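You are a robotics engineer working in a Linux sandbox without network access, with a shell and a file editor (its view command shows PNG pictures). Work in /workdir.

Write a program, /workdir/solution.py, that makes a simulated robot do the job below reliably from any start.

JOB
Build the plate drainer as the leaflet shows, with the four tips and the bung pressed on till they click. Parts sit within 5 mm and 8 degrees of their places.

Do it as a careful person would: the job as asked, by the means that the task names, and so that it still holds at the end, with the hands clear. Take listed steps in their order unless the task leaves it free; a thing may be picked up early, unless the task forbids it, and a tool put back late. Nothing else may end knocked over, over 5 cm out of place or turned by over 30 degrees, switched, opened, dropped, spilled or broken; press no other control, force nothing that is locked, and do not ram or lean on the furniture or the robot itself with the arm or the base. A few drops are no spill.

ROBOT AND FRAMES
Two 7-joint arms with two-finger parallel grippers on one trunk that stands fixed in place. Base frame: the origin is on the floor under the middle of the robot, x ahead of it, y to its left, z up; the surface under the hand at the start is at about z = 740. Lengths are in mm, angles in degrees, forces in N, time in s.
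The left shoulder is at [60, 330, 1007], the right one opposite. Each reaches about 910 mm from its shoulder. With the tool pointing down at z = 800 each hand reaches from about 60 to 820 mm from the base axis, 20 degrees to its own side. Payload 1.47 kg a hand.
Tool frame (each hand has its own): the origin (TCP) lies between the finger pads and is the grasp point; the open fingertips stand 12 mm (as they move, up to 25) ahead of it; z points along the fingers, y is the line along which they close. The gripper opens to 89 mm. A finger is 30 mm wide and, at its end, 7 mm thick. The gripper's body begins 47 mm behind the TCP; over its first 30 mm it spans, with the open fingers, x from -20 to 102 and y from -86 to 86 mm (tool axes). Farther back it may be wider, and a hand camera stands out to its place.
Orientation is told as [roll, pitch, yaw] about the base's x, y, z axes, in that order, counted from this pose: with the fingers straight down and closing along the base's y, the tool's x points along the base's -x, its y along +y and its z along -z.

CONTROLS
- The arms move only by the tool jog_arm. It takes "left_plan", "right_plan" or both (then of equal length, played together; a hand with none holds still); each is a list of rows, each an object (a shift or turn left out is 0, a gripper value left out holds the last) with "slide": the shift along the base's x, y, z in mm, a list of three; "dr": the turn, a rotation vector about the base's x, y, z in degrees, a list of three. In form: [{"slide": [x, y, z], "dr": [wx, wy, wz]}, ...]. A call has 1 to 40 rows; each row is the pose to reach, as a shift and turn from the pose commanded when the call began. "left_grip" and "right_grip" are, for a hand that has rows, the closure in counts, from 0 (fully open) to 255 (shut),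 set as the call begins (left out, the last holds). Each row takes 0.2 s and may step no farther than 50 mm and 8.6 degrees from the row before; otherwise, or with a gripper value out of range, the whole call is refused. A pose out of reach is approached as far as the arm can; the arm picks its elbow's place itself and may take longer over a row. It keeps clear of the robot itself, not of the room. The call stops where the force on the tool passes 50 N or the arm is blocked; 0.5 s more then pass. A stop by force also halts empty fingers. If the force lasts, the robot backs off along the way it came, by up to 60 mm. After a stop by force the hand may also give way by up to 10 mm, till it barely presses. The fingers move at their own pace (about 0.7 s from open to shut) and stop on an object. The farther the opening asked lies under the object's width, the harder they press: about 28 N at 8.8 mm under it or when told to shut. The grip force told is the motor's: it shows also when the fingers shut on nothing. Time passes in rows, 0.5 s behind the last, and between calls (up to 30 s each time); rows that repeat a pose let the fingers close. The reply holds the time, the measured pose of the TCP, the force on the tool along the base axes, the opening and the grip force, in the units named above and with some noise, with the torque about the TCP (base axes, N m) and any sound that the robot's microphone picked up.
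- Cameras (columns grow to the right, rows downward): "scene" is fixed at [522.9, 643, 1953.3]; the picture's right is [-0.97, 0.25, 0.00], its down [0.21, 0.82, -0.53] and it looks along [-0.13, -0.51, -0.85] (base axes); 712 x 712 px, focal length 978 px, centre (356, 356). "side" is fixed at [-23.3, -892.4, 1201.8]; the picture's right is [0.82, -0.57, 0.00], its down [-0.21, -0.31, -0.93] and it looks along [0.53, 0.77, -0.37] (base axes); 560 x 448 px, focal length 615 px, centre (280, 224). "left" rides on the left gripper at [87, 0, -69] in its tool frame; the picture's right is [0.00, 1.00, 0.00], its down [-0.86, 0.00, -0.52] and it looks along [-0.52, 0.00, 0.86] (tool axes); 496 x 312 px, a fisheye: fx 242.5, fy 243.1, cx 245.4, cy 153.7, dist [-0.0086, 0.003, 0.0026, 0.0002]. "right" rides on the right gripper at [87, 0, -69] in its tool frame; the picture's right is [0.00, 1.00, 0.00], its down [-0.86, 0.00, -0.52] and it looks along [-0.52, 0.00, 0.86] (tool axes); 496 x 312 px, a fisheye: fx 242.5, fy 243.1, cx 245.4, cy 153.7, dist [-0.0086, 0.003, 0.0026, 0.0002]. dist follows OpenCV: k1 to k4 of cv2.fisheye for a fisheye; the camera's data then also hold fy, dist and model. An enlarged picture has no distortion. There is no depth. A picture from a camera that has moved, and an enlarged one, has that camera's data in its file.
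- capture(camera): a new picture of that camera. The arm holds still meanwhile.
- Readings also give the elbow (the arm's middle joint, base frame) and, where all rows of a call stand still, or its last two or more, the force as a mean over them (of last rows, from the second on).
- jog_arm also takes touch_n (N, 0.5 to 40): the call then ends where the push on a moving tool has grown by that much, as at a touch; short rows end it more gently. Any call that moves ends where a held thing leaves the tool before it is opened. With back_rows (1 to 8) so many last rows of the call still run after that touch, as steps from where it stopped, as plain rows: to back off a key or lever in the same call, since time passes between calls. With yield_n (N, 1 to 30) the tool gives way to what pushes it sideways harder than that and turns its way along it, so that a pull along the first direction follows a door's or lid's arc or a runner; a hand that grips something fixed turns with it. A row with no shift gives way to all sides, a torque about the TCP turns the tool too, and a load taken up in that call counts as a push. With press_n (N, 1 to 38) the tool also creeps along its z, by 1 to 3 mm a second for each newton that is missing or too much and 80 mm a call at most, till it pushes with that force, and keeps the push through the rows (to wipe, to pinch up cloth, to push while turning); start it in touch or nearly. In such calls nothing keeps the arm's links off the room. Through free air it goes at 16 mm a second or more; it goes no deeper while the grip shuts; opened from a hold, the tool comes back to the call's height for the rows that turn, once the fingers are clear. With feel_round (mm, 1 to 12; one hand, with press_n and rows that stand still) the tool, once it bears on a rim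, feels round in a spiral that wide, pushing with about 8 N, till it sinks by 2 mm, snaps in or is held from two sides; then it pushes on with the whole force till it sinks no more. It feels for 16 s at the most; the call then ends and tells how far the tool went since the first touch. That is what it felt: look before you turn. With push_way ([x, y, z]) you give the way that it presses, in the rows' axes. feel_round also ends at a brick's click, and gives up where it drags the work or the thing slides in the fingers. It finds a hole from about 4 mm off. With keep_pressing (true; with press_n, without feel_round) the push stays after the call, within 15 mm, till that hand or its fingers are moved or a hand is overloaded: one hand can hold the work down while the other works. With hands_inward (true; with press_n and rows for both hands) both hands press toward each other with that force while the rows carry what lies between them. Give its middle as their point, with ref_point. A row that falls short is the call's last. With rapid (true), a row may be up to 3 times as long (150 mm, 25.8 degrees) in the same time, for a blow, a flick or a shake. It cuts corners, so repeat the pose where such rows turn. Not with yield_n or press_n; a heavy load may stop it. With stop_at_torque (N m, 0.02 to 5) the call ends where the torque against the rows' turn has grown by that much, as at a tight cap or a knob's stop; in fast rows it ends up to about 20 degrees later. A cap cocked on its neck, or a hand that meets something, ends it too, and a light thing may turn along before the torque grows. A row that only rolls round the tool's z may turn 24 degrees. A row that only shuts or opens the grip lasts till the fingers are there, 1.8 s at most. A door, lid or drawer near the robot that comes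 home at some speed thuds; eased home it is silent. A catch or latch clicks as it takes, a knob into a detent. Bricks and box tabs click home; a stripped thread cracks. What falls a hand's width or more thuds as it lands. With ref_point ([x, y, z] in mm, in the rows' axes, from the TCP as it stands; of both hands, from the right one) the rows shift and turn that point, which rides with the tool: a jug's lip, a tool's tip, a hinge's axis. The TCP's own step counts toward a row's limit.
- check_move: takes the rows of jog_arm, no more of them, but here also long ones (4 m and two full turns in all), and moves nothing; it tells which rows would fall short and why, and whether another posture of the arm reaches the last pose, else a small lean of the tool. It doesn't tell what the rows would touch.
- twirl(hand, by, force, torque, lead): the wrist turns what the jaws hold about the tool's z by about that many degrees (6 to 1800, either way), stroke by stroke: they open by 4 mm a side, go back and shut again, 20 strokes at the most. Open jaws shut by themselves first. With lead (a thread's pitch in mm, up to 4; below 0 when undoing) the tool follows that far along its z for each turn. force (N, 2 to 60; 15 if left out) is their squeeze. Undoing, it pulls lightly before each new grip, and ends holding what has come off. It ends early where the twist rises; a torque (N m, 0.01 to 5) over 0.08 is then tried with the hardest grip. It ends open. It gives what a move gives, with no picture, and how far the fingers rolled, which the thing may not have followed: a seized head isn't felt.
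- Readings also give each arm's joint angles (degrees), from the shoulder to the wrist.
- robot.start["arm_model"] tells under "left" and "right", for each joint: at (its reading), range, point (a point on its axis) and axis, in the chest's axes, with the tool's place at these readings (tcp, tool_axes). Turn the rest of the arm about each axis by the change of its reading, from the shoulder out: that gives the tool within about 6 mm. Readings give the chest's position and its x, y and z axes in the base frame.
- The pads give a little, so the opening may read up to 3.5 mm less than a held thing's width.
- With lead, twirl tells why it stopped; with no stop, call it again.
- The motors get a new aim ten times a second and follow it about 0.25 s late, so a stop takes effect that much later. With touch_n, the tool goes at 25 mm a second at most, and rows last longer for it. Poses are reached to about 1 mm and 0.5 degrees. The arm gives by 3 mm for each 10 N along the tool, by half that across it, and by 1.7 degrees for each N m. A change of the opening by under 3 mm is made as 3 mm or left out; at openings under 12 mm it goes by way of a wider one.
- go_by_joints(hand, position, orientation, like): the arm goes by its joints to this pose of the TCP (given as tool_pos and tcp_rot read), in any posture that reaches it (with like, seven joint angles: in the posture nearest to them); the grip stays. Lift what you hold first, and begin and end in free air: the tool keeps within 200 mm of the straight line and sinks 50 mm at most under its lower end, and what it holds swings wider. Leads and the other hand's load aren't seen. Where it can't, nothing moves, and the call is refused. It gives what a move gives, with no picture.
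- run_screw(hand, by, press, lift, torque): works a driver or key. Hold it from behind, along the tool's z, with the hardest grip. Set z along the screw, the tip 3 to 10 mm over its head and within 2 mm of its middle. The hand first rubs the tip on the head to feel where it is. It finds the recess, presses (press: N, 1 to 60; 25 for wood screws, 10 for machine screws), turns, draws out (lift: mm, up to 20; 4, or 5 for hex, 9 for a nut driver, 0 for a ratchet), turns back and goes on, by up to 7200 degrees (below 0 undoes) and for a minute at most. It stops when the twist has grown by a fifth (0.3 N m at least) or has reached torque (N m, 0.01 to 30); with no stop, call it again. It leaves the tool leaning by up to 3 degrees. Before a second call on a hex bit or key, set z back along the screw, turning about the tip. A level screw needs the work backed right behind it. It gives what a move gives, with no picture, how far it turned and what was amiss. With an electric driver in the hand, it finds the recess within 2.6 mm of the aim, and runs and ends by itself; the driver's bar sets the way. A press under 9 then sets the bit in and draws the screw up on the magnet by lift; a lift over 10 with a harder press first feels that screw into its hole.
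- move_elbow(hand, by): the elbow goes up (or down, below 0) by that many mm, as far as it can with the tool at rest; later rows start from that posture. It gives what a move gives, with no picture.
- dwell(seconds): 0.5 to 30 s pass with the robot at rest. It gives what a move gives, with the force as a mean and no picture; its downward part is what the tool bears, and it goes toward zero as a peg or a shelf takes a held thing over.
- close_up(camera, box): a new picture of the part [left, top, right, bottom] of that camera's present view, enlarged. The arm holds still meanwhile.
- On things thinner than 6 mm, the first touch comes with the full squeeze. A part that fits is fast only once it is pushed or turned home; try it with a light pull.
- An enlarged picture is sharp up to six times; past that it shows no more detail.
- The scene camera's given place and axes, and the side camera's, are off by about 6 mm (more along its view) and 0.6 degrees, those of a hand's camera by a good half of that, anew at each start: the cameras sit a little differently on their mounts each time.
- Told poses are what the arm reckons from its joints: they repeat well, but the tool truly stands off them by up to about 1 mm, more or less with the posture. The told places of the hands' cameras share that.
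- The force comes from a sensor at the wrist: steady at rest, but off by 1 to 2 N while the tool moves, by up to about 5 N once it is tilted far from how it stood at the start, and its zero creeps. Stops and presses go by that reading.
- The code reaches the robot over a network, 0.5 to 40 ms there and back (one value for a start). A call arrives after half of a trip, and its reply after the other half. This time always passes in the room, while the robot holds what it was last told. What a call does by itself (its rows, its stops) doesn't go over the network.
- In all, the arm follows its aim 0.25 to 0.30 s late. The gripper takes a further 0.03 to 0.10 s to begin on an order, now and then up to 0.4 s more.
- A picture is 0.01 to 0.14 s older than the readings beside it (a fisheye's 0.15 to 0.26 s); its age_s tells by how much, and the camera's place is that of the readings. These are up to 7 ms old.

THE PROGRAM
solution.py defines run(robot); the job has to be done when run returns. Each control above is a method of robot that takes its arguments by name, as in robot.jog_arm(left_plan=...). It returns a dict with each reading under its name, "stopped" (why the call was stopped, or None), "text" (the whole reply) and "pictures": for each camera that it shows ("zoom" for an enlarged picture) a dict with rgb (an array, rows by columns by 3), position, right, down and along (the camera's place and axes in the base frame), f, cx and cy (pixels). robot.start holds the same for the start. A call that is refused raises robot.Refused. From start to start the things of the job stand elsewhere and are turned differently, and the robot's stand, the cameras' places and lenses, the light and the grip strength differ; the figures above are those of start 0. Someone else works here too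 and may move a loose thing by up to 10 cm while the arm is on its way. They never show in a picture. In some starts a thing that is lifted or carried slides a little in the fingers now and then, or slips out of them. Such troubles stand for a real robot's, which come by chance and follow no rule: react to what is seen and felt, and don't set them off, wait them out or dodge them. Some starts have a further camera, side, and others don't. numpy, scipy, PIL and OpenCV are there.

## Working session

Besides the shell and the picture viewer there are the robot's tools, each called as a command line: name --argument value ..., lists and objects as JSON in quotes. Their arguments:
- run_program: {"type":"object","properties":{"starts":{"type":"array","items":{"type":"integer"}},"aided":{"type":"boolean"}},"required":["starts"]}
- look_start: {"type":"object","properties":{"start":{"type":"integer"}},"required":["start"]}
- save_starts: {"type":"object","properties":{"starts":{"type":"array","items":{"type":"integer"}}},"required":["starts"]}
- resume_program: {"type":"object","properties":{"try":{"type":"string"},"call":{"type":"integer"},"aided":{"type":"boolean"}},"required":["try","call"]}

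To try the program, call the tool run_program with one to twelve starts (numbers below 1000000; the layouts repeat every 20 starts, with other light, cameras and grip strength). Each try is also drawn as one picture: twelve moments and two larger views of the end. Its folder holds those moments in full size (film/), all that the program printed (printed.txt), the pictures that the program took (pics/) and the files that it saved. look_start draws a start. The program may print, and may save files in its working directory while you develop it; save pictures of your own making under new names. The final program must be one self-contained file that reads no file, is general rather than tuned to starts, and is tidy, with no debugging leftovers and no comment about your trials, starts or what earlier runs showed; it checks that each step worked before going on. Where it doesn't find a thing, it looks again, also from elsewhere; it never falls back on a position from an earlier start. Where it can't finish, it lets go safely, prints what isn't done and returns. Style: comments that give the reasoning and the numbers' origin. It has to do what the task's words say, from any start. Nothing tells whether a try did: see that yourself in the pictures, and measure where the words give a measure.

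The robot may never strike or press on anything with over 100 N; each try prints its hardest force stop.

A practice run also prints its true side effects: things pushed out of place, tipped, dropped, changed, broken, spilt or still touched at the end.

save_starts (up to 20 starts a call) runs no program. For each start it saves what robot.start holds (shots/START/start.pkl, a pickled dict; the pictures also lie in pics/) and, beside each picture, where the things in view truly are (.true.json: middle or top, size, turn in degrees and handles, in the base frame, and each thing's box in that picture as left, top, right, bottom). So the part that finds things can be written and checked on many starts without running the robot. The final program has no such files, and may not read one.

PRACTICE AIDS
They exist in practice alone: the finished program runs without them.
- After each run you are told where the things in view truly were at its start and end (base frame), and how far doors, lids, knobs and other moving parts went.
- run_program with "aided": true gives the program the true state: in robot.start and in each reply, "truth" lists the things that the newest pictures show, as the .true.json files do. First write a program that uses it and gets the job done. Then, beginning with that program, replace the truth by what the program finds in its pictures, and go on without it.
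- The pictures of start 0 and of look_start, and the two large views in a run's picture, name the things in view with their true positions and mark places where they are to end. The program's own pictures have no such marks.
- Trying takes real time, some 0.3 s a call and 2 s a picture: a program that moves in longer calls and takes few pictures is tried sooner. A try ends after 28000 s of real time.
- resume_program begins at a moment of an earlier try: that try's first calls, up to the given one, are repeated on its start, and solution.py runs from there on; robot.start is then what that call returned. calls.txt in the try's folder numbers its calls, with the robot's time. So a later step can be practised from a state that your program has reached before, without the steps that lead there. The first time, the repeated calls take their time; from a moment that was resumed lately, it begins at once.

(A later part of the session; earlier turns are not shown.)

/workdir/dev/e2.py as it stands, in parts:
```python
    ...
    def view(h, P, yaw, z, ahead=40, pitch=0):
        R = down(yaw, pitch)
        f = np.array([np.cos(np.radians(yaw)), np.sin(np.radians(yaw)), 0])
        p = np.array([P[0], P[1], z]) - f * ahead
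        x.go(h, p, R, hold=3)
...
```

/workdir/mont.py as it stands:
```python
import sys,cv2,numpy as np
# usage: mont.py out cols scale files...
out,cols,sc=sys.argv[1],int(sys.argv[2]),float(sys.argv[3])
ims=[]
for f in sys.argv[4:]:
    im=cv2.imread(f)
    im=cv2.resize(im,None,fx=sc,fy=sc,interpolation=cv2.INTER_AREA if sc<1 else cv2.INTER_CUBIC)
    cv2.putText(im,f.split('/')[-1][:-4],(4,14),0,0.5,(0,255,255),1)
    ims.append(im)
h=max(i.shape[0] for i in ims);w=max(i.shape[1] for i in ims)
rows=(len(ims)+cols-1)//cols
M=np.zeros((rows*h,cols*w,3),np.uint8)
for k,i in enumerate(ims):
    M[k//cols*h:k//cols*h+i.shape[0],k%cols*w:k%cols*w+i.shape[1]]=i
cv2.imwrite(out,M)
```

```bash
mkdir -p /workdir/src && cd /workdir && cat > src/p1_geom.py <<'E'
"""Builds the plate drainer in the order of its leaflet.

Lengths are in mm, angles in degrees, forces in N. A pose is a 4 x 4 matrix, in the
robot's base frame unless said otherwise.
"""
import itertools

import cv2
import numpy as np
from numpy.linalg import inv, norm
from scipy.optimize import least_squares
from scipy.spatial.transform import Rotation

TABLE = 740.0


class Trouble(Exception):
    """A step did not go as it should."""


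# ---------------------------------------------------------------- poses

DOWN = np.diag([1.0, -1.0, -1.0, 1.0])  # fingers down, camera on the +x side


def pose(at=(0, 0, 0), turn=(0, 0, 0)):
    """The pose with this place and rotation vector."""
    T = np.eye(4)
    T[:3, :3] = cv2.Rodrigues(np.radians(np.array(turn, float)))[0]
    T[:3, 3] = at
    return T


def flat(x, y, z, yaw=0.0):
    return pose((x, y, z), (0, 0, yaw))


def raised(T, by):
    return flat(0, 0, by) @ T


def twist(T):
    """The inverse of pose(): place and rotation vector as six numbers."""
    return np.r_[T[:3, 3], Rotation.from_matrix(T[:3, :3]).as_rotvec(degrees=True)]


def apply(T, points):
    return np.asarray(points, float) @ T[:3, :3].T + T[:3, 3]


def wrap(angle):
    return (angle + 180) % 360 - 180


def yaw_of(T):
    """The turn about the vertical that is left when the tilt is taken out."""
    return np.degrees(np.arctan2(T[1, 0] - T[0, 1], T[0, 0] + T[1, 1]))


def tilt_of(T):
    return np.degrees(np.arccos(np.clip(T[2, 2], -1, 1)))


def tool_pose(at, heading=0.0, lean=0.0):
    """Fingers down with the camera toward `heading`, then the fingertips swung that way by `lean`."""
    return flat(*at, heading) @ DOWN @ pose(turn=(0, lean, 0))


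# ---------------------------------------------------------------- shapes

class Shape:
    """Outline points to match in pictures, and solids that hide things and stand in the way.

    A row of `edges` is a point, its tangent and a radius: the outline of a round rod lies
    that far beside its axis. A row of `solids` is a middle, three half sizes and whether it
    is a cylinder about z.
    """

    def __init__(self, spacing=4.0, opaque=True):
        self.spacing, self.opaque = spacing, opaque
        self.edges, self.solids = np.zeros((0, 7)), np.zeros((0, 7))

    def curve(self, points, tangents, radius=0.0):
        for side in (radius, -radius) if radius else (0.0,):
            rows = np.c_[points, np.broadcast_to(tangents, points.shape), np.full(len(points), side)]
            self.edges = np.vstack([self.edges, rows])

    def line(self, a, b, radius=0.0):
        a, along = np.array(a, float), np.subtract(b, a)
        n = max(2, round(norm(along) / self.spacing))
        self.curve(a + (np.arange(n)[:, None] + 0.5) / n * along, along / norm(along), radius)

    def ring(self, x, y, z, radius):
        n = max(12, round(2 * np.pi * radius / min(self.spacing, 2.5)))
        a = (np.arange(n) + 0.5) * 2 * np.pi / n
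        self.curve(np.c_[x + radius * np.cos(a), y + radius * np.sin(a), z + 0 * a], np.c_[-np.sin(a), np.cos(a), 0 * a])

    def rect(self, x, y, z, half_x, half_y):
        for s in (1, -1):
            self.line((x - half_x, y + s * half_y, z), (x + half_x, y + s * half_y, z))
            self.line((x + s * half_x, y - half_y, z), (x + s * half_x, y + half_y, z))

    def solid(self, x, y, half_x, half_y, z0, z1, is_round=False):
        self.solids = np.vstack([self.solids, (x, y, (z0 + z1) / 2, half_x, half_y, (z1 - z0) / 2, is_round)])

    def corners(self, x, y, half_x, half_y, z0, z1):
        for u, v in itertools.product((x - half_x, x + half_x), (y - half_y, y + half_y)):
            self.line((u, v, z0), (u, v, z1))

    def block(self, x, y, half_x, half_y, z0, z1):
        self.rect(x, y, z0, half_x, half_y)
        self.rect(x, y, z1, half_x, half_y)
        self.corners(x, y, half_x, half_y, z0, z1)
        self.solid(x, y, half_x, half_y, z0, z1)

    def walls(self, x, y, half_x, half_y, z0, z1, thickness):
        self.rect(x, y, z1, half_x, half_y)
        self.rect(x, y, z1, half_x - thickness, half_y - thickness)
        for s in (1, -1):
            self.solid(x + s * (half_x - thickness / 2), y, thickness / 2, half_y, z0, z1)
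            self.solid(x, y + s * (half_y - thickness / 2), half_x, thickness / 2, z0, z1)

    def rod(self, x, y, radius, z0, z1):
        self.line((x, y, z0), (x, y, z1), radius)
        self.solid(x, y, radius, radius, z0, z1, True)

    def outline(self, eye):
        """The outline points as seen from `eye`, in the shape's own frame."""
        side = np.cross(self.edges[:, 3:6], eye - self.edges[:, :3])
        return self.edges[:, :3] + self.edges[:, 6:] * side / (norm(side, axis=1, keepdims=True) + 1e-9)

    def hides(self, points, eye, grow=-0.15):
        """Which points lie behind a solid; shrunk a little, a solid does not hide its own edges."""
        half, is_round = self.solids[:, 3:6] + grow, self.solids[:, 6] > 0
        start, ray = points[:, None] - self.solids[:, :3], (eye - points)[:, None] + 1e-9
        a, b = (-half - start) / ray, (half - start) / ray
        enter, leave = np.minimum(a, b).max(2), np.maximum(a, b).min(2)
        square = (ray[..., :2] ** 2).sum(2)
        nearest = -(start[..., :2] * ray[..., :2]).sum(2) / square
        chord = nearest ** 2 + (half[:, 0] ** 2 - (start[..., :2] ** 2).sum(2)) / square
        chord = np.where(is_round, np.sqrt(np.maximum(chord, 0)), np.inf)
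        enter, leave = np.maximum(enter, nearest - chord), np.minimum(leave, nearest + chord)
        return (np.maximum(enter, 0) < np.minimum(leave, 1)).any(1)

    def distance(self, points):
        """The least distance from any of the points to any solid."""
        offset = points[:, None] - self.solids[:, :3]
        out = np.maximum(abs(offset) - self.solids[:, 3:6], 0)
        across = np.where(self.solids[:, 6] > 0, np.maximum(norm(offset[..., :2], axis=2) - self.solids[:, 3], 0),
                          norm(out[..., :2], axis=2))
        return np.hypot(across, out[..., 2]).min()

    def skin(self, step=8.0):
        """Points on the faces of the solids' bounding boxes."""
        faces = []
        for solid in self.solids:
            axes = [np.linspace(-1, 1, int(np.ceil(2 * half / step)) + 1) for half in solid[3:6]]
            grid = np.stack(np.meshgrid(*axes), -1).reshape(-1, 3)
            faces.append(solid[:3] + grid[abs(grid).max(1) == 1] * solid[3:6])
        return np.vstack(faces)


# The kit's sizes were measured in enlarged pictures from several sides. A part's origin is the
# middle of its underside. The base's x runs toward its pocket, its y toward its sockets. Nearly
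# all edges have a 1 mm chamfer, so outlines are drawn that much under the true tops.
FLOOR = 7.0
SOCKETS = [(x, 68.0) for x in (-132.3, -68.3, -4.3, 59.7)]
DRAIN = (124.3, 68.0)
POCKET = (116.4, -36.2)
RAIL_SEATS = [(-38.0, 2.0), (-38.0, -82.0)]
RAIL_HOLES = [30.0 * (k - 2.5) for k in range(6)]


def base_shape():
    s = Shape()
    s.walls(0, 0, 160, 106, 0, 16.3, 4.5)
    s.solid(0, 0, 160, 106, 0, FLOOR - 1)
    for (x, y), inner, outer, top in [(at, 5.7, 9.55, 28) for at in SOCKETS] + [(DRAIN, 7.4, 12.9, 17.2)]:
        s.rod(x, y, outer, FLOOR, top)
        s.ring(x, y, top, inner)
        s.ring(x, y, top, outer)
    for (x, y), end in itertools.product(RAIL_SEATS, (-98, 98)):
        s.rod(x + end, y, 3.9, FLOOR, 22)
        s.ring(x + end, y, 22.7, 3.2)
    s.walls(*POCKET, 31.7, 51.7, 0, 18.5, 2.4)
    return s


def rail_shape():
    s = Shape()
    s.block(0, 0, 110.2, 11, 0, 21.3)
    for x, radius in [(x, 3.0) for x in RAIL_HOLES] + [(-98, 4.5), (98, 4.5)]:
        s.ring(x, 0, 21.3, radius)
    return s


def hoop_shape():
    s = Shape(3.0, opaque=False)
    a = (np.arange(40) + 0.5) * np.pi / 40
    s.curve(np.c_[42 * np.cos(a), 0 * a, 62.6 + 42 * np.sin(a)], np.c_[-np.sin(a), 0 * a, np.cos(a)], 2.4)
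    for x in (-42, 42):
        s.line((x, 0, 0), (x, 0, 62.6), 2.4)
        s.ring(x, 0, 0.5, 2.4)
    s.solid(0, 0, 44.4, 2.4, 0, 107)
    return s


def bung_shape():
    s = Shape(1.5)
    s.rod(0, 0, 7.6, 1, 9.5)
    s.rod(0, 0, 12, 9.5, 21)
    for z, radius in ((1, 7.6), (9.5, 12), (21, 12)):
        s.ring(0, 0, z, radius)
    return s


def prong_shape():
    s = Shape(2.5)
    s.rod(0, 0, 5, 0.8, 103.3)
    s.rod(0, 0, 3.45, 103.3, 113)
    for z, radius in ((0.8, 5), (103.3, 5), (113, 3.45)):
        s.ring(0, 0, z, radius)
    return s


def tip_shape():
    s = Shape(1.5)
    s.rod(0, 0, 8.2, 0.5, 15.3)
    s.solid(0, 0, 4.2, 4.2, 15.3, 18.5, True)
    for z, radius in ((0.5, 8.2), (15.3, 8.2), (18.5, 4.2)):
        s.ring(0, 0, z, radius)
    return s


def holder_shape():
    s = Shape()
    s.walls(0, 0, 47.9, 27.9, 0, 87.3, 2.7)
    s.solid(0, 0, 47.9, 27.9, 0, 3)
    s.rect(0, 0, 0, 47.9, 27.9)
    s.corners(0, 0, 47.9, 27.9, 0, 87.3)
    return s


def divider_shape():
    s = Shape(2.0)
    s.block(0, 0, 24, 1.95, 0, 101.4)
    return s


def stand_shape(half_x, half_y, top):
    s = Shape()
    s.block(0, 0, half_x, half_y, 0, top)
    return s


def fingertip(opening):
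    """How far the fingertips stand ahead of the TCP: the linkage swings them back as it opens."""
    return np.interp(opening, (0, 16, 36.8, 58, 72, 88.8), (25.0, 25.7, 25.05, 21.9, 18.4, 12.76))


def gripper_shape(opening):
    """The hand in its tool frame: edges of the fingers that its camera sees, and all its bulk."""
    s = Shape(1.5)
    tip, pad = fingertip(opening), opening / 2 + np.interp(opening, (36.8, 88.8), (0.26, 0.53))
    for side in (1, -1):
        s.line((-10, side * pad, tip - 0.65), (10, side * pad, tip - 0.65))
        s.line((-15.45, side * pad, tip - 30), (-15.45, side * pad, tip - 6))
        s.line((15.45, side * (pad + 7.03), tip - 12), (15.45, side * (pad + 7.03), tip - 5))
        s.line((14.35, side * (pad + 2.6), tip - 0.68), (14.35, side * (pad + 6.2), tip - 0.68))
        s.line((7.26, side * (pad + 14.1), tip - 26), (7.26, side * (pad + 14.1), tip - 12.5))
        s.solid(0, side * (pad + 3.5), 15.5, 3.5, tip - 36, tip)
        s.solid(0, side * (pad + 7), 8, 7.2, tip - 50, tip - 11)
        s.solid(0, side * (pad + 12), 18, 12, tip - 50, tip - 33)
        s.solid(0, side * (pad + 21), 18, 21, -75, tip - 45)
    s.solid(0, 0, 24, 50, -90, -47)
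    s.solid(0, 0, 40, 50, -200, -90)
    s.solid(-48, 0, 18, 22, -135, -78)
    return s


CAMERA_BODY = Shape()
CAMERA_BODY.solid(93, 0, 21, 18, -105, -52)
CAMERA_BODY.solid(58, 0, 18, 10, -150, -95)
E
cat > src/p2_view.py <<'E'


# ---------------------------------------------------------------- pictures

class View:
    """One picture of a hand camera, with the hand as it stood."""

    def __init__(self, hand, picture):
        self.hand, self.tool, self.gripper = hand, hand.pose, gripper_shape(hand.opening)
        self.rgb, self.dist = picture['rgb'], picture.get('dist')
        self.focal = np.array([picture['f'], picture.get('fy', picture['f'])])
        self.centre = np.array([picture['cx'], picture['cy']]) - 0.5  # told with pixel middles at 0.5
        self.size = np.array(self.rgb.shape[1::-1])
        self.slopes = None

    @property
    def camera(self):
        return self.tool @ self.hand.mount

    def project(self, points):
        q = apply(inv(self.camera), points)
        if self.dist is None:
            return self.centre + self.focal * q[..., :2] / np.maximum(q[..., 2:], 1)
        r = norm(q[..., :2], axis=-1, keepdims=True) + 1e-9
        angle = np.arctan2(r, q[..., 2:])
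        return self.centre + self.focal * q[..., :2] / r * angle * np.polyval([*self.dist[::-1], 1], angle ** 2)

    def inside(self, pixels):
        """The fisheye's picture is black beyond a circle as wide as the frame."""
        framed = ((pixels > 3) & (pixels < self.size - 4)).all(-1)
        return framed if self.dist is None else framed & (norm(pixels - self.centre, axis=-1) < 0.49 * self.size[0])

    def behind_fingers(self, points):
        back = inv(self.tool)
        return self.gripper.hides(apply(back, points), self.hand.mount[:3, 3], grow=0.8)

    def profiles(self, pixels, normals, offsets):
        """Along each normal: how steep the picture is, and how much that looks like this edge (up to 1)."""
        if self.slopes is None:
            self.slopes = slopes_of(self.rgb)
        dx, dy, noise = self.slopes
        tangents = normals[:, ::-1] * (-1, 1)
        gx = gy = 0
        for beside in (-1.5, 0, 1.5):
            at = ((pixels + beside * tangents)[:, None] + offsets[:, None] * normals[:, None]).astype(np.float32)
            gx, gy = gx + cv2.remap(dx, at, None, cv2.INTER_LINEAR) / 3, gy + cv2.remap(dy, at, None, cv2.INTER_LINEAR) / 3
        nx, ny = normals[:, 0, None, None], normals[:, 1, None, None]
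        across, along = ((gx * nx + gy * ny) ** 2).sum(2), ((gy * nx - gx * ny) ** 2).sum(2)
        return np.sqrt(across), np.maximum(across - 2 * along, 0) / (across + along + noise ** 2)


def slopes_of(rgb):
    """Gradients of brightness and two colour differences, and the size that mere grain gives them."""
    mix = np.float32([[1 / 3, 1 / 3, 1 / 3], [0.7, 0, -0.7], [-0.5, 1, -0.5]])
    smooth = cv2.GaussianBlur(cv2.transform(rgb.astype(np.float32), mix), (0, 0), 0.7)
    dx, dy = (cv2.Sobel(smooth, cv2.CV_32F, k, 1 - k, scale=1 / 8) for k in (1, 0))
    return dx, dy, 0.5 + 1.5 * np.median(np.sqrt((dx ** 2 + dy ** 2).sum(2))[::3, ::3])


class Outline:
    """What one view should show of a shape: pixels, normals, and how a change of pose shifts them."""

    def __init__(self, view, shape, T, axes, others):
        eye = view.camera[:3, 3]
        own_eye = apply(inv(T), eye)
        own = shape.outline(own_eye)
        points = apply(T, own)
        pixels = view.project(points)
        keep = np.flatnonzero(view.inside(pixels))
        if shape is not view.gripper:
            keep = keep[~view.behind_fingers(points[keep])]
            for other, where in [(shape, T), *others]:
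                if other.opaque:
                    back = inv(where)
                    keep = keep[~other.hides(apply(back, points[keep]), apply(back, eye))]
        points, pixels = points[keep], pixels[keep]
        slope = np.stack([view.project(points + 0.1 * axis) - pixels for axis in np.eye(3)], 2) / 0.1
        tangents = np.einsum('nij,nj->ni', slope, shape.edges[keep, 3:6] @ T[:3, :3].T)
        normals = tangents[:, ::-1] * (-1, 1) / (norm(tangents, axis=1, keepdims=True) + 1e-9)
        push = np.einsum('ni,nij->nj', normals, slope)
        scale = norm(push, axis=1)
        keep = norm(tangents, axis=1) > 0.2 * scale  # an edge seen end on has no direction
        moment = np.radians(np.cross(points - axes[:3, 3], push))
        self.view, self.pixels, self.normals, self.scale = view, pixels[keep], normals[keep], scale[keep]
        self.shifts = np.c_[push @ axes[:3, :3], moment @ axes[:3, :3]][keep]

    def nearest_edges(self, reach):
        """Pixels from each point to the best edge within `reach` mm of it, and how clear that edge is."""
        limit = np.maximum(reach * self.scale, 1.5)[:, None]
        offsets = np.arange(-np.ceil(limit.max()) - 1, np.ceil(limit.max()) + 1.1, 0.5)
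        steep, likeness = self.view.profiles(self.pixels, self.normals, offsets)
        a, b, c, offsets = steep[:, :-2], steep[:, 1:-1], steep[:, 2:], offsets[1:-1]
        likeness = likeness[:, 1:-1] * ((b >= a) & (b > c) & (abs(offsets) < 1.4 * limit))
        best = np.arange(len(b)), (likeness * np.sqrt(b) * np.exp(-(offsets / limit) ** 2)).argmax(1)
        between = 0.25 * (a - c)[best] / np.minimum((a - 2 * b + c)[best], -1e-6)
        return offsets[best[1]] + np.clip(between, -0.25, 0.25), likeness[best]


class Fit:
    """The pose near `T` at which a shape matches the views best.

    `play` is how far it may be off (one standard deviation): shifts along and turns about `axes`.
    `support` is the share of the expected outline that is really there, and `information` the
    inverse covariance that the pictures alone give.
    """

    def __init__(self, shape, T, views, play, axes=None, others=()):
        self.axes = T @ pose(shape.edges[:, :3].mean(0)) if axes is None else axes
        self.shape, self.first, self.views, self.others = shape, T, views, others
        self.play, self.change = np.maximum(play, 1e-3), np.zeros(6)
        self.support, self.seen, self.information = 0.0, 0, np.zeros((6, 6))
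        self.sample()
        for reach in (1.6, 1.1, 0.8, 0.7):
            self.refine(reach)

    @property
    def pose(self):
        return self.axes @ pose(self.change[:3], self.change[3:]) @ inv(self.axes) @ self.first

    def outlines(self):
        T, axes = self.pose, self.axes @ pose(self.change[:3])
        found = [Outline(view, self.shape, T, axes, self.others) for view in self.views]
        return [outline for outline in found if len(outline.pixels) > 3]

    def sample(self):
        """Try poses all over the play, so that refining does not settle on a neighbouring edge."""
        tables = []
        for o in self.outlines():
            span = int(min(3 * norm(o.shifts * self.play, axis=1).max(), 150)) + 3
            few = slice(None, None, 1 + len(o.pixels) // 400)
            likeness = o.view.profiles(o.pixels[few], o.normals[few], np.arange(-span, span + 1.0))[1]
            tables.append((likeness, o.shifts[few], span, np.median(o.scale)))
        random = np.random.default_rng(0)
        for spread, blur in ((1.2, 0.8), (0.5, 0.5), (0.2, 0.3)) if tables else ():
            tries = np.vstack([self.change, self.change + spread * self.play * random.normal(size=(2500, 6))])
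            score = []
            for likeness, shifts, span, scale in tables:
                smooth = cv2.GaussianBlur(likeness, (0, 1), max(blur * scale, 0.7))
                columns = np.clip(np.rint(tries @ shifts.T).astype(int) + span, 0, 2 * span)
                score.append(smooth[np.arange(len(shifts)), columns])
            self.change = tries[(np.hstack(score).mean(1) - 0.003 * ((tries / self.play) ** 2).sum(1)).argmax()]

    def refine(self, reach):
        outlines = self.outlines()
        if not outlines:
            return
        offset, clear = map(np.concatenate, zip(*(o.nearest_edges(reach) for o in outlines)))
        shifts, scale = np.vstack([o.shifts for o in outlines]), np.concatenate([o.scale for o in outlines])
        # Neighbouring points share their errors (chamfers, blur), so each counts as good to 0.6 mm only.
        trust = clear / (1 + (0.6 * scale) ** 2)
        step = np.zeros(6)
        for _ in range(6):
            miss = (offset - shifts @ step) / np.maximum(0.35 * reach * scale, 0.5)
            weighted = shifts.T * trust / (1 + miss ** 2)
            self.information = weighted @ shifts
            step = np.linalg.solve(self.information + np.diag(self.play ** -2.0),
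                                   weighted @ offset - self.change / self.play ** 2)
        self.change = self.change + step
        self.seen, self.support = len(clear), np.mean(clear / (1 + (miss / 2.5) ** 4))
E
cat > src/p3_hand.py <<'E'


# ---------------------------------------------------------------- the arms

class Hand:
    """One arm with its gripper and camera. `state` holds the newest readings and is shared by both."""

    def __init__(self, robot, name, state):
        self.robot, self.name, self.state = robot, name, state
        model = robot.start['arm_model'][name]
        self.shoulder = np.add(state['chest position'], model['point'][0])
        self.side = 1 if name == 'left' else -1
        self.roll_sign = -np.sign(np.dot(model['axis'][6], model['tool_axes'][2]))
        picture = robot.start['pictures'].get(name) or robot.capture(camera=name)['pictures'][name]
        camera = pose(picture['position'])
        camera[:3, :3] = Rotation.from_matrix(np.transpose([picture[k] for k in ('right', 'down', 'along')])).as_matrix()
        self.mount, self.lens, self.aim = inv(self.pose) @ camera, picture, self.pose

    @property
    def pose(self):
        T = pose(self.state[self.name + '_tool_pos'])
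        T[:3, :3] = Rotation.from_euler('xyz', self.state[self.name + '_tcp_rot'], degrees=True).as_matrix() * (-1, 1, -1)
        return T

    @property
    def opening(self):
        return self.state[self.name + '_opening']

    @property
    def force(self):
        return np.array(self.state[self.name + '_ft_force'])

    def bearing(self, T):
        return np.degrees(np.arctan2(T[1, 3] - self.shoulder[1], T[0, 3] - self.shoulder[0]))

    def roll(self, T):
        """About what the last joint must turn: it is at mid range with the camera away from the shoulder."""
        return wrap(yaw_of(T @ DOWN) - self.bearing(T))

    def stretch(self, T):
        """Shoulder to wrist. By the arm model the wrist is 247 mm behind the TCP and 76 mm off the tool's axis."""
        x, y, z = apply(inv(T), self.shoulder)
        return np.hypot(np.hypot(x, y) - 76, z + 247)

    def play(self, rows, opening=None, **options):
        """One jog through these tool poses. Returns why it stopped, or None."""
        plan = [{'slide': (T[:3, 3] - self.aim[:3, 3]).tolist(), 'dr': twist(T @ inv(self.aim))[3:].tolist()} for T in rows]
        options[self.name + '_plan'] = plan
        if opening is not None:
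            options[self.name + '_grip'] = int(np.clip(round(255 * (1 - opening / 89.3)), 0, 255))
        self.state.update(self.robot.jog_arm(**options))
        # Rows count from the commanded pose, which is not told. Joint friction keeps the tool up to
        # 0.5 mm off it, either way; taking over half of each miss corrects that without hunting.
        miss = twist(inv(rows[-1]) @ self.pose)
        astray = self.state['stopped'] or 'press_n' in options or norm(miss) > 2.5
        self.aim = self.pose if astray else rows[-1] @ pose(miss[:3] / 2, miss[3:] / 2)
        return self.state['stopped']

    def route(self, start, goal, step, heading):
        """Rows on a straight line from `start`, whose heading is told unwrapped, and the heading they end at."""
        ends = []
        for T, yaw in ((start, heading), (goal, self.bearing(goal) + self.roll(goal))):
            ends.append(np.r_[T[:3, 3], twist(flat(0, 0, 0, -yaw) @ T @ DOWN)[3:], yaw])
        way = ends[1] - ends[0]
        n = int(np.ceil(max(norm(way[:3]) / step, norm(way[3:]) / 8, 1)))
        steps = ends[0] + np.arange(1, n + 1)[:, None] / n * way
        return [flat(*s[:3], s[6]) @ pose(turn=s[3:6]) @ DOWN for s in steps], ends[1][6]

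    def move(self, *goals, step=45.0, opening=None, **options):
        """Through the goals in straight lines, the wrist turning the way its range allows."""
        near = self.bearing(self.aim) + self.roll_sign * self.state[self.name + '_joint angles'][6]
        rows, heading = [self.aim], near + wrap(yaw_of(self.aim @ DOWN) - near)
        for goal in goals:
            leg, heading = self.route(rows[-1], goal, step, heading)
            rows += leg if 'touch_n' in options else leg + [goal]  # the arm lags: a repeated row keeps the corner
        for k in range(1, len(rows), 21):  # 21 rows turn by less than 180 degrees
            if self.play(rows[k:k + 21], opening, **options):
                return self.state['stopped']
        return None

    def travel(self, *goals, **options):
        """A move through free air, which has to arrive."""
        stopped = self.move(*goals, **options)
        if stopped or norm(self.pose[:3, 3] - goals[-1][:3, 3]) > 6:
            raise Trouble(f'the {self.name} hand did not arrive ({stopped or "out of reach"})')

    def grip(self, opening):
        self.play([self.aim] * 2, opening)

    def look(self, points=None):
        """A wide picture, or one enlarged (six times at most) to just hold these points."""
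        if points is None:
            return View(self, self.robot.capture(camera=self.name)['pictures'][self.name])
        wide = View(self, self.lens)
        pixels = np.clip(wide.project(points), 0, wide.size)
        half = np.clip(np.ptp(pixels, axis=0).max() / 2 + 12, wide.size[0] / 12, wide.size[1] / 2)
        middle = np.clip((pixels.min(0) + pixels.max(0)) / 2, half, wide.size - half)
        box = [int(v) for v in (*(middle - half), *(middle + half))]
        return View(self, self.robot.close_up(camera=self.name, box=box)['pictures']['zoom'])
E
cat > src/dbg0.py <<'E'


# ================= development only
import pickle, time
VIEWS = []
def LOG(*a):
    with open('log.txt', 'a') as f: print(*a, file=f)
_look, _play = Hand.look, Hand.play
def look(self, points=None):
    v = _look(self, points); v.n = len(VIEWS)
    VIEWS.append(dict(hand=self.name, tool=v.tool, opening=self.opening, mount=self.mount, t=self.state['t'], tag=TAG[0],
                      pic=dict(f=v.focal[0], fy=v.focal[1], cx=v.centre[0] + .5, cy=v.centre[1] + .5, dist=v.dist)))
    cv2.imwrite('v%03d.png' % v.n, v.rgb[:, :, ::-1]); pickle.dump(VIEWS, open('views.pkl', 'wb'))
    LOG('   look v%03d' % v.n, self.name, TAG[0])
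    return v
def play(self, rows, opening=None, **o):
    r = _play(self, rows, opening, **o); s = self.state; h = self.name
    extra = [l[:170] for l in s['text'].split('\n') if l and not l.startswith(('left_', 'right_', 'chest', 't:', 'left joints', 'right joints'))]
    miss = inv(rows[-1]) @ self.pose
    LOG('   %s t%.1f n%d' % (h[0], s['t'], len(rows)), s[h + '_tool_pos'], 'hd%.0f ln%.0f' % (yaw_of(self.pose @ DOWN), tilt_of(self.pose @ DOWN)), 'miss', np.round(twist(miss), 1).tolist(),
        'F', s[h + '_ft_force'], 'op', s[h + '_opening'], 'st%.0f el%.0f j7 %.0f' % (self.stretch(self.pose), s[h + '_elbow'][2], s[h + '_joint angles'][6]), o or '', extra or '')
    return r
TAG = ['']
Hand.look, Hand.play = look, play
E
cat > src/e_survey.py <<'E'
def run(robot):
    state = dict(robot.start)
    hands = [Hand(robot, n, state) for n in ('left', 'right')]
    base = None
    def upd():
        nonlocal base
        for t in state.get('truth') or []:
            if 'base' in t['name']: base = t
    LOG(str(state.get('truth'))[:600]); upd()
    for h in hands:
        TAG[0] = 'start'; h.look()
    for h in hands:
        TAG[0] = 'survey'
        h.move(tool_pose((590, h.side * 330, 1020), 0, 31)); h.look()
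        h.move(tool_pose((440, h.side * 400, 1030), 0, 0)); h.look()
    for h in hands:
        TAG[0] = 'survey'
        h.move(tool_pose((470, h.side * 60, 1020), 0, 15)); state.update(robot.capture(camera=h.name)); upd(); h.look()
        c = np.array(base.get('middle') or base.get('top'), float); yaw = base['turn']
        LOG(base)
        heads = sorted([yaw + 90 * k for k in range(4)], key=lambda a: abs(h.roll(tool_pose(c, a))))[:3]
        heads.sort(key=lambda a: h.roll(tool_pose(c, a)))
        for a in heads:
            T = tool_pose((c[0], c[1], 900), a)
            while h.stretch(T) > 625: T[:2, 3] += (h.shoulder - T[:3, 3])[:2] * .02
            h.move(T); TAG[0] = 'cal'; h.look(); TAG[0] = 'calz'; h.look(c + np.array([[70, 70, 0], [-70, -70, 0], [70, -70, 0], [-70, 70, 0]]))
        a = min((yaw, yaw + 180), key=lambda a: abs(h.roll(tool_pose(c, a))))
        T = tool_pose((c[0], c[1], 835), a) @ pose((30, 0, 0))
        while h.stretch(T) > 630: T[:2, 3] += (h.shoulder - T[:3, 3])[:2] * .02
        h.move(raised(T, 65), T); TAG[0] = 'low'; h.look()
        for op in (89, 37):
            if op < 80: h.grip(op)
            TAG[0] = 'finger'
            P = gripper_shape(h.opening).edges[:, :3]
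            for part in ([P[P[:, 1] > 0], P[P[:, 1] < 0]] if op > 80 else [P]): h.look(apply(h.pose, part))
        h.move(raised(T, 120), tool_pose((330, h.side * 500, 1020), h.side * 30), opening=89)
E
cat src/p1_geom.py src/p2_view.py src/p3_hand.py src/dbg0.py src/e_survey.py > solution.py; python3 -c "import solution"; head -c 700 shots/0/pics/000_left.true.json
```

```text
{"time_s": 0.0, "things": [{"name": "drip base", "centre": [445.0, -97.0, 754.0], "size": [320.0, 212.0, 29.0], "yaw": -85.0, "tilt": 0, "foot_top_z": [740.0, 769.0], "box": [14, -36, 253, 148]}, {"name": "hoop rail", "centre": [281.0, 15.0, 751.0], "size": [220.0, 22.0, 22.0], "yaw": -87.0, "tilt": 0, "foot_top_z": [740.0, 762.0], "box": [108, -80, 307, -34]}, {"name": "hoop rail", "centre": [266.0, -236.0, 751.0], "size": [220.0, 22.0, 22.0], "yaw": 107.0, "tilt": 0, "foot_top_z": [740.0, 762.0], "box": [-9, -90, 115, 24]}, {"name": "plate hoop", "centre": [333.0, 203.0, 798.0], "size": [5.0, 90.0, 107.0], "yaw": -5.0, "tilt": 0, "foot_top_z": [744.0, 851.0], "box": [325, -51, 427, 3]}, {"
```

```bash
cd /workdir && sed -i "s/base.get('middle') or base.get('top'), float); yaw = base\['turn'\]/base['centre'], float); yaw = base['yaw']/" src/e_survey.py && python3 - <<'E'
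s=open('/workdir/src/e_survey.py').read()
s=s.replace("""        for t in state.get('truth') or []:
            if 'base' in t['name']: base = t""","""        tr = state.get('truth') or []
        if isinstance(tr, dict): tr = tr.get('things') or sum([v if isinstance(v, list) else v.get('things', []) for v in tr.values() if isinstance(v, (list, dict))], [])
        for t in tr:
            if 'drip base' in t['name']: base = t""")
open('/workdir/src/e_survey.py','w').write(s)
E
cat src/p1_geom.py src/p2_view.py src/p3_hand.py src/dbg0.py src/e_survey.py > solution.py
```

```text
(no output)
```

run_program --starts '[0]' --aided true

```text
start 0: the program ran to its end; ended at 61 s after 51 calls; force stops 0; side effects: none; picture: runs/007_start0/film.png
truly, at the start (base frame, mm): drip base middle [445.0, -97.0, 754.0], turned -85.0 degrees; hoop rail middle [281.0, 15.0, 751.0], turned -87.0 degrees; hoop rail middle [266.0, -236.0, 751.0], turned 107.0 degrees; plate hoop middle [333.0, 203.0, 798.0], turned -5.0 degrees; plate hoop middle [366.0, 201.0, 798.0], turned -5.0 degrees; plate hoop middle [400.0, 198.0, 798.0], turned -5.0 degrees; plate hoop middle [434.0, 195.0, 798.0], turned -5.0 degrees; plate hoop middle [468.0, 192.0, 798.0], turned -5.0 degrees; plate hoop middle [502.0, 190.0, 798.0], turned -5.0 degrees; glass prong middle [387.0, -320.0, 801.0], turned -88.0 degrees; glass prong middle [431.0, -319.0, 801.0], turned -88.0 degrees; glass prong middle [474.0, -317.0, 801.0], turned -88.0 degrees; glass prong middle [518.0, -316.0, 801.0], turned -88.0 degrees; cutlery holder middle [628.0, -349.0, 784.0], turned -64.0 degrees; cutlery divider middle [447.0, -400.0, 795.0], turned -93.0 degrees; cutlery divider middle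 [483.0, -402.0, 795.0], turned -93.0 degrees
truly, at the end (base frame, mm): drip base middle [445.0, -97.0, 754.0], turned -85.0 degrees; hoop rail middle [281.0, 15.0, 751.0], turned -87.0 degrees; hoop rail middle [266.0, -236.0, 751.0], turned 107.0 degrees; plate hoop middle [333.0, 203.0, 798.0], turned -5.0 degrees; plate hoop middle [366.0, 201.0, 798.0], turned -5.0 degrees; plate hoop middle [400.0, 198.0, 798.0], turned -5.0 degrees; plate hoop middle [434.0, 195.0, 798.0], turned -5.0 degrees; plate hoop middle [468.0, 192.0, 798.0], turned -5.0 degrees; plate hoop middle [502.0, 190.0, 798.0], turned -5.0 degrees; glass prong middle [387.0, -320.0, 801.0], turned -88.0 degrees; glass prong middle [431.0, -319.0, 801.0], turned -88.0 degrees; glass prong middle [474.0, -317.0, 801.0], turned -88.0 degrees; glass prong middle [518.0, -316.0, 801.0], turned -88.0 degrees; cutlery holder middle [628.0, -349.0, 784.0], turned -64.0 degrees; cutlery divider middle [447.0, -400.0, 795.0], turned -93.0 degrees; cutlery divider middle [483.0, -402.0, 795.0], turned -93.0 degrees
```

```bash
cd /workdir; grep -v look runs/007_start0/log.txt | cut -c1-220; cd runs/007_start0; python3 ../../mont.py ../../tmp/a.png 4 0.8 v002.png v003.png v004.png v005.png v006.png v007.png v013.png v017.png v018.png v020.png v022.png v024.png;  python3 ../../mont.py ../../tmp/b.png 4 0.6 v008.png v014.png v015.png v016.png
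```

```text
[{'name': 'drip base', 'centre': [445.0, -97.0, 754.0], 'size': [320.0, 212.0, 29.0], 'yaw': -85.0, 'tilt': 0, 'foot_top_z': [740.0, 769.0]}, {'name': 'hoop rail', 'centre': [281.0, 15.0, 751.0], 'size': [220.0, 22.0, 22
   l t4.8 n21 [580.8, 306.4, 1016.7] hd-16 ln28 miss [-0.3, 0.5, -0.0, -0.2, 0.0, -0.0] F [-0.2, 0.2, -0.2] op 88.9 st391 el1305 j7 -26  
   l t6.0 n3 [590.7, 329.7, 1020.4] hd0 ln31 miss [0.8, 0.3, 0.0, -0.1, 0.1, -0.1] F [-0.2, 0.3, 0.2] op 88.9 st386 el1304 j7 -3  
   l t7.5 n5 [440.0, 400.5, 1030.0] hd-0 ln0 miss [0.0, -0.5, 0.0, 0.1, -0.1, 0.0] F [0.1, 0.1, -0.2] op 88.9 st412 el1302 j7 -12  
   r t12.3 n21 [572.6, -322.3, 1022.0] hd16 ln28 miss [-0.3, -0.2, -0.1, 0.2, 0.1, 0.0] F [-0.6, -0.1, 0.3] op 88.9 st387 el1301 j7 -15  
   r t13.4 n3 [590.4, -329.9, 1019.9] hd0 ln31 miss [0.3, -0.1, 0.3, 0.1, -0.0, 0.0] F [-0.6, 0.0, 0.6] op 88.9 st386 el1303 j7 8  
   r t15.0 n5 [439.8, -400.4, 1030.3] hd0 ln0 miss [-0.2, 0.4, -0.3, -0.2, 0.0, -0.1] F [0.2, 0.1, -0.3] op 88.9 st411 el1294 j7 1  
   l t17.5 n9 [469.9, 59.0, 1019.9] hd-0 ln15 miss [-0.1, 1.0, 0.1, 0.1, -0.1, 0.1] F [0.1, 0.3, 0.1] op 88.9 st435 el1303 j7 37  
{'name': 'drip base', 'centre': [445.0, -97.0, 754.0], 'size': [320.0, 212.0, 29.0], 'yaw': -85.0, 'tilt': 0, 'foot_top_z': [740.0, 769.0]}
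   l t23.1 n21 [446.2, -89.3, 905.7] hd-167 ln1 miss [-0.2, 0.6, -0.3, 0.0, 0.0, -0.2] F [0.1, 0.0, 0.3] op 88.9 st517 el1241 j7 -104  
   l t24.1 n2 [445.4, -97.0, 899.9] hd-175 ln0 miss [-0.4, -0.0, 0.1, -0.1, -0.2, 0.1] F [0.0, 0.1, 0.4] op 88.9 st518 el1236 j7 -110  
   l t28.1 n13 [445.1, -96.8, 900.0] hd-85 ln0 miss [-0.2, -0.1, 0.0, -0.1, 0.2, 0.3] F [0.1, 0.0, 0.0] op 88.9 st518 el1249 j7 -27  
   l t31.3 n13 [444.2, -97.3, 899.7] hd5 ln0 miss [-0.8, 0.2, 0.3, 0.3, 0.2, -0.2] F [-0.1, 0.2, 0.0] op 88.9 st518 el1253 j7 59  
   l t35.1 n16 [447.8, -126.6, 834.5] hd-85 ln0 miss [-0.3, -0.2, 0.5, 0.2, 0.0, 0.1] F [0.1, -0.1, 0.1] op 88.9 st528 el1215 j7 -22  
   l t36.5 n2 [447.9, -126.4, 834.6] hd-85 ln0 miss [-0.3, -0.2, 0.2, 0.1, 0.0, 0.0] F [0.2, -0.2, -0.1] op 36.7 st528 el1215 j7 -22  
   l t41.2 n20 [329.4, 500.2, 1020.1] hd30 ln0 miss [-0.4, -0.5, -0.1, -0.3, 0.1, -0.2] F [0.0, 0.0, 0.1] op 88.9 st355 el1284 j7 0  
   r t43.8 n9 [470.1, -60.0, 1020.0] hd0 ln15 miss [0.1, 0.0, 0.0, -0.0, -0.2, -0.3] F [-0.2, -0.1, 0.2] op 88.9 st435 el1304 j7 42  
{'name': 'drip base', 'centre': [445.0, -97.0, 754.0], 'size': [320.0, 212.0, 29.0], 'yaw': -85.0, 'tilt': 0, 'foot_top_z': [740.0, 769.0]}
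   r t46.7 n12 [444.8, -97.0, 900.1] hd-85 ln0 miss [-0.0, 0.2, -0.1, 0.1, 0.1, 0.3] F [-0.1, 0.0, -0.2] op 88.9 st399 el1299 j7 116  
   r t49.9 n13 [445.1, -97.4, 900.1] hd5 ln0 miss [0.1, 0.4, -0.1, 0.0, 0.0, -0.0] F [-0.1, 0.2, 0.1] op 88.9 st399 el1299 j7 26  
   r t53.1 n13 [445.0, -97.3, 900.1] hd95 ln0 miss [-0.3, -0.0, -0.1, -0.0, 0.1, 0.0] F [-0.3, 0.2, -0.2] op 88.9 st399 el1299 j7 -64  
   r t54.7 n5 [442.1, -67.4, 835.3] hd95 ln0 miss [-0.3, -0.3, -0.3, -0.0, 0.1, 0.1] F [0.0, 0.2, 0.3] op 88.9 st395 el1287 j7 -62  
   r t56.1 n2 [442.2, -67.5, 835.5] hd95 ln0 miss [-0.2, -0.1, -0.4, -0.0, 0.0, 0.0] F [-0.3, 0.2, -0.2] op 36.7 st395 el1287 j7 -62  
   r t60.9 n21 [329.9, -500.0, 1019.6] hd-30 ln0 miss [-0.1, 0.0, 0.4, 0.1, -0.1, -0.2] F [-0.3, 0.5, -0.4] op 88.4 st356 el1277 j7 10  
```

View /workdir/tmp/a.png

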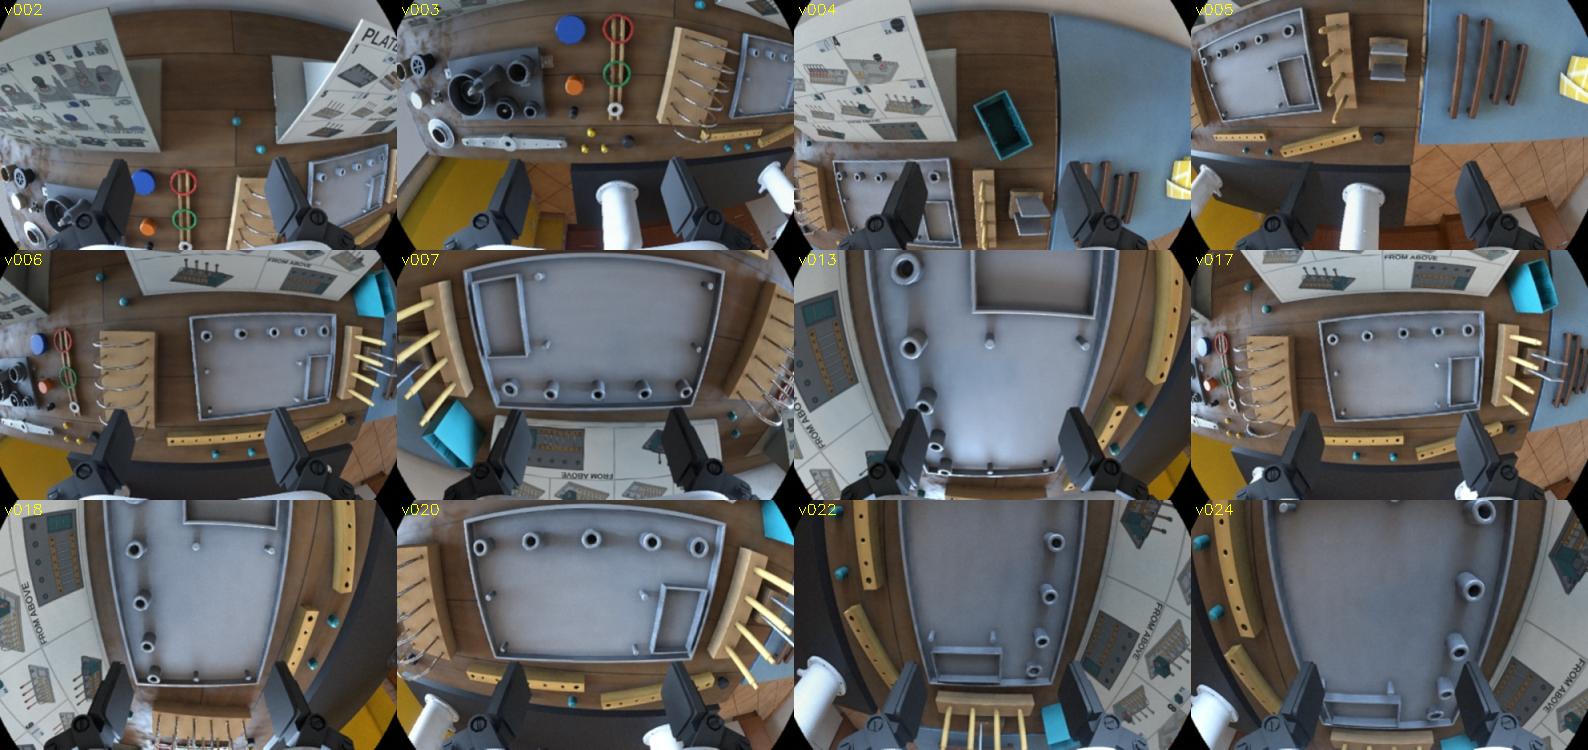

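```bash
cd /workdir && sed -i 's/(590, h.side \* 330, 1020), 0, 31/(540, h.side * 330, 1030), 0, 31/; s/(440, h.side \* 400, 1030), 0, 0/(390, h.side * 380, 1030), 0, 10/' src/e_survey.py && cat src/p1_geom.py src/p2_view.py src/p3_hand.py src/dbg0.py src/e_survey.py > solution.py
```

```text
(no output)
```

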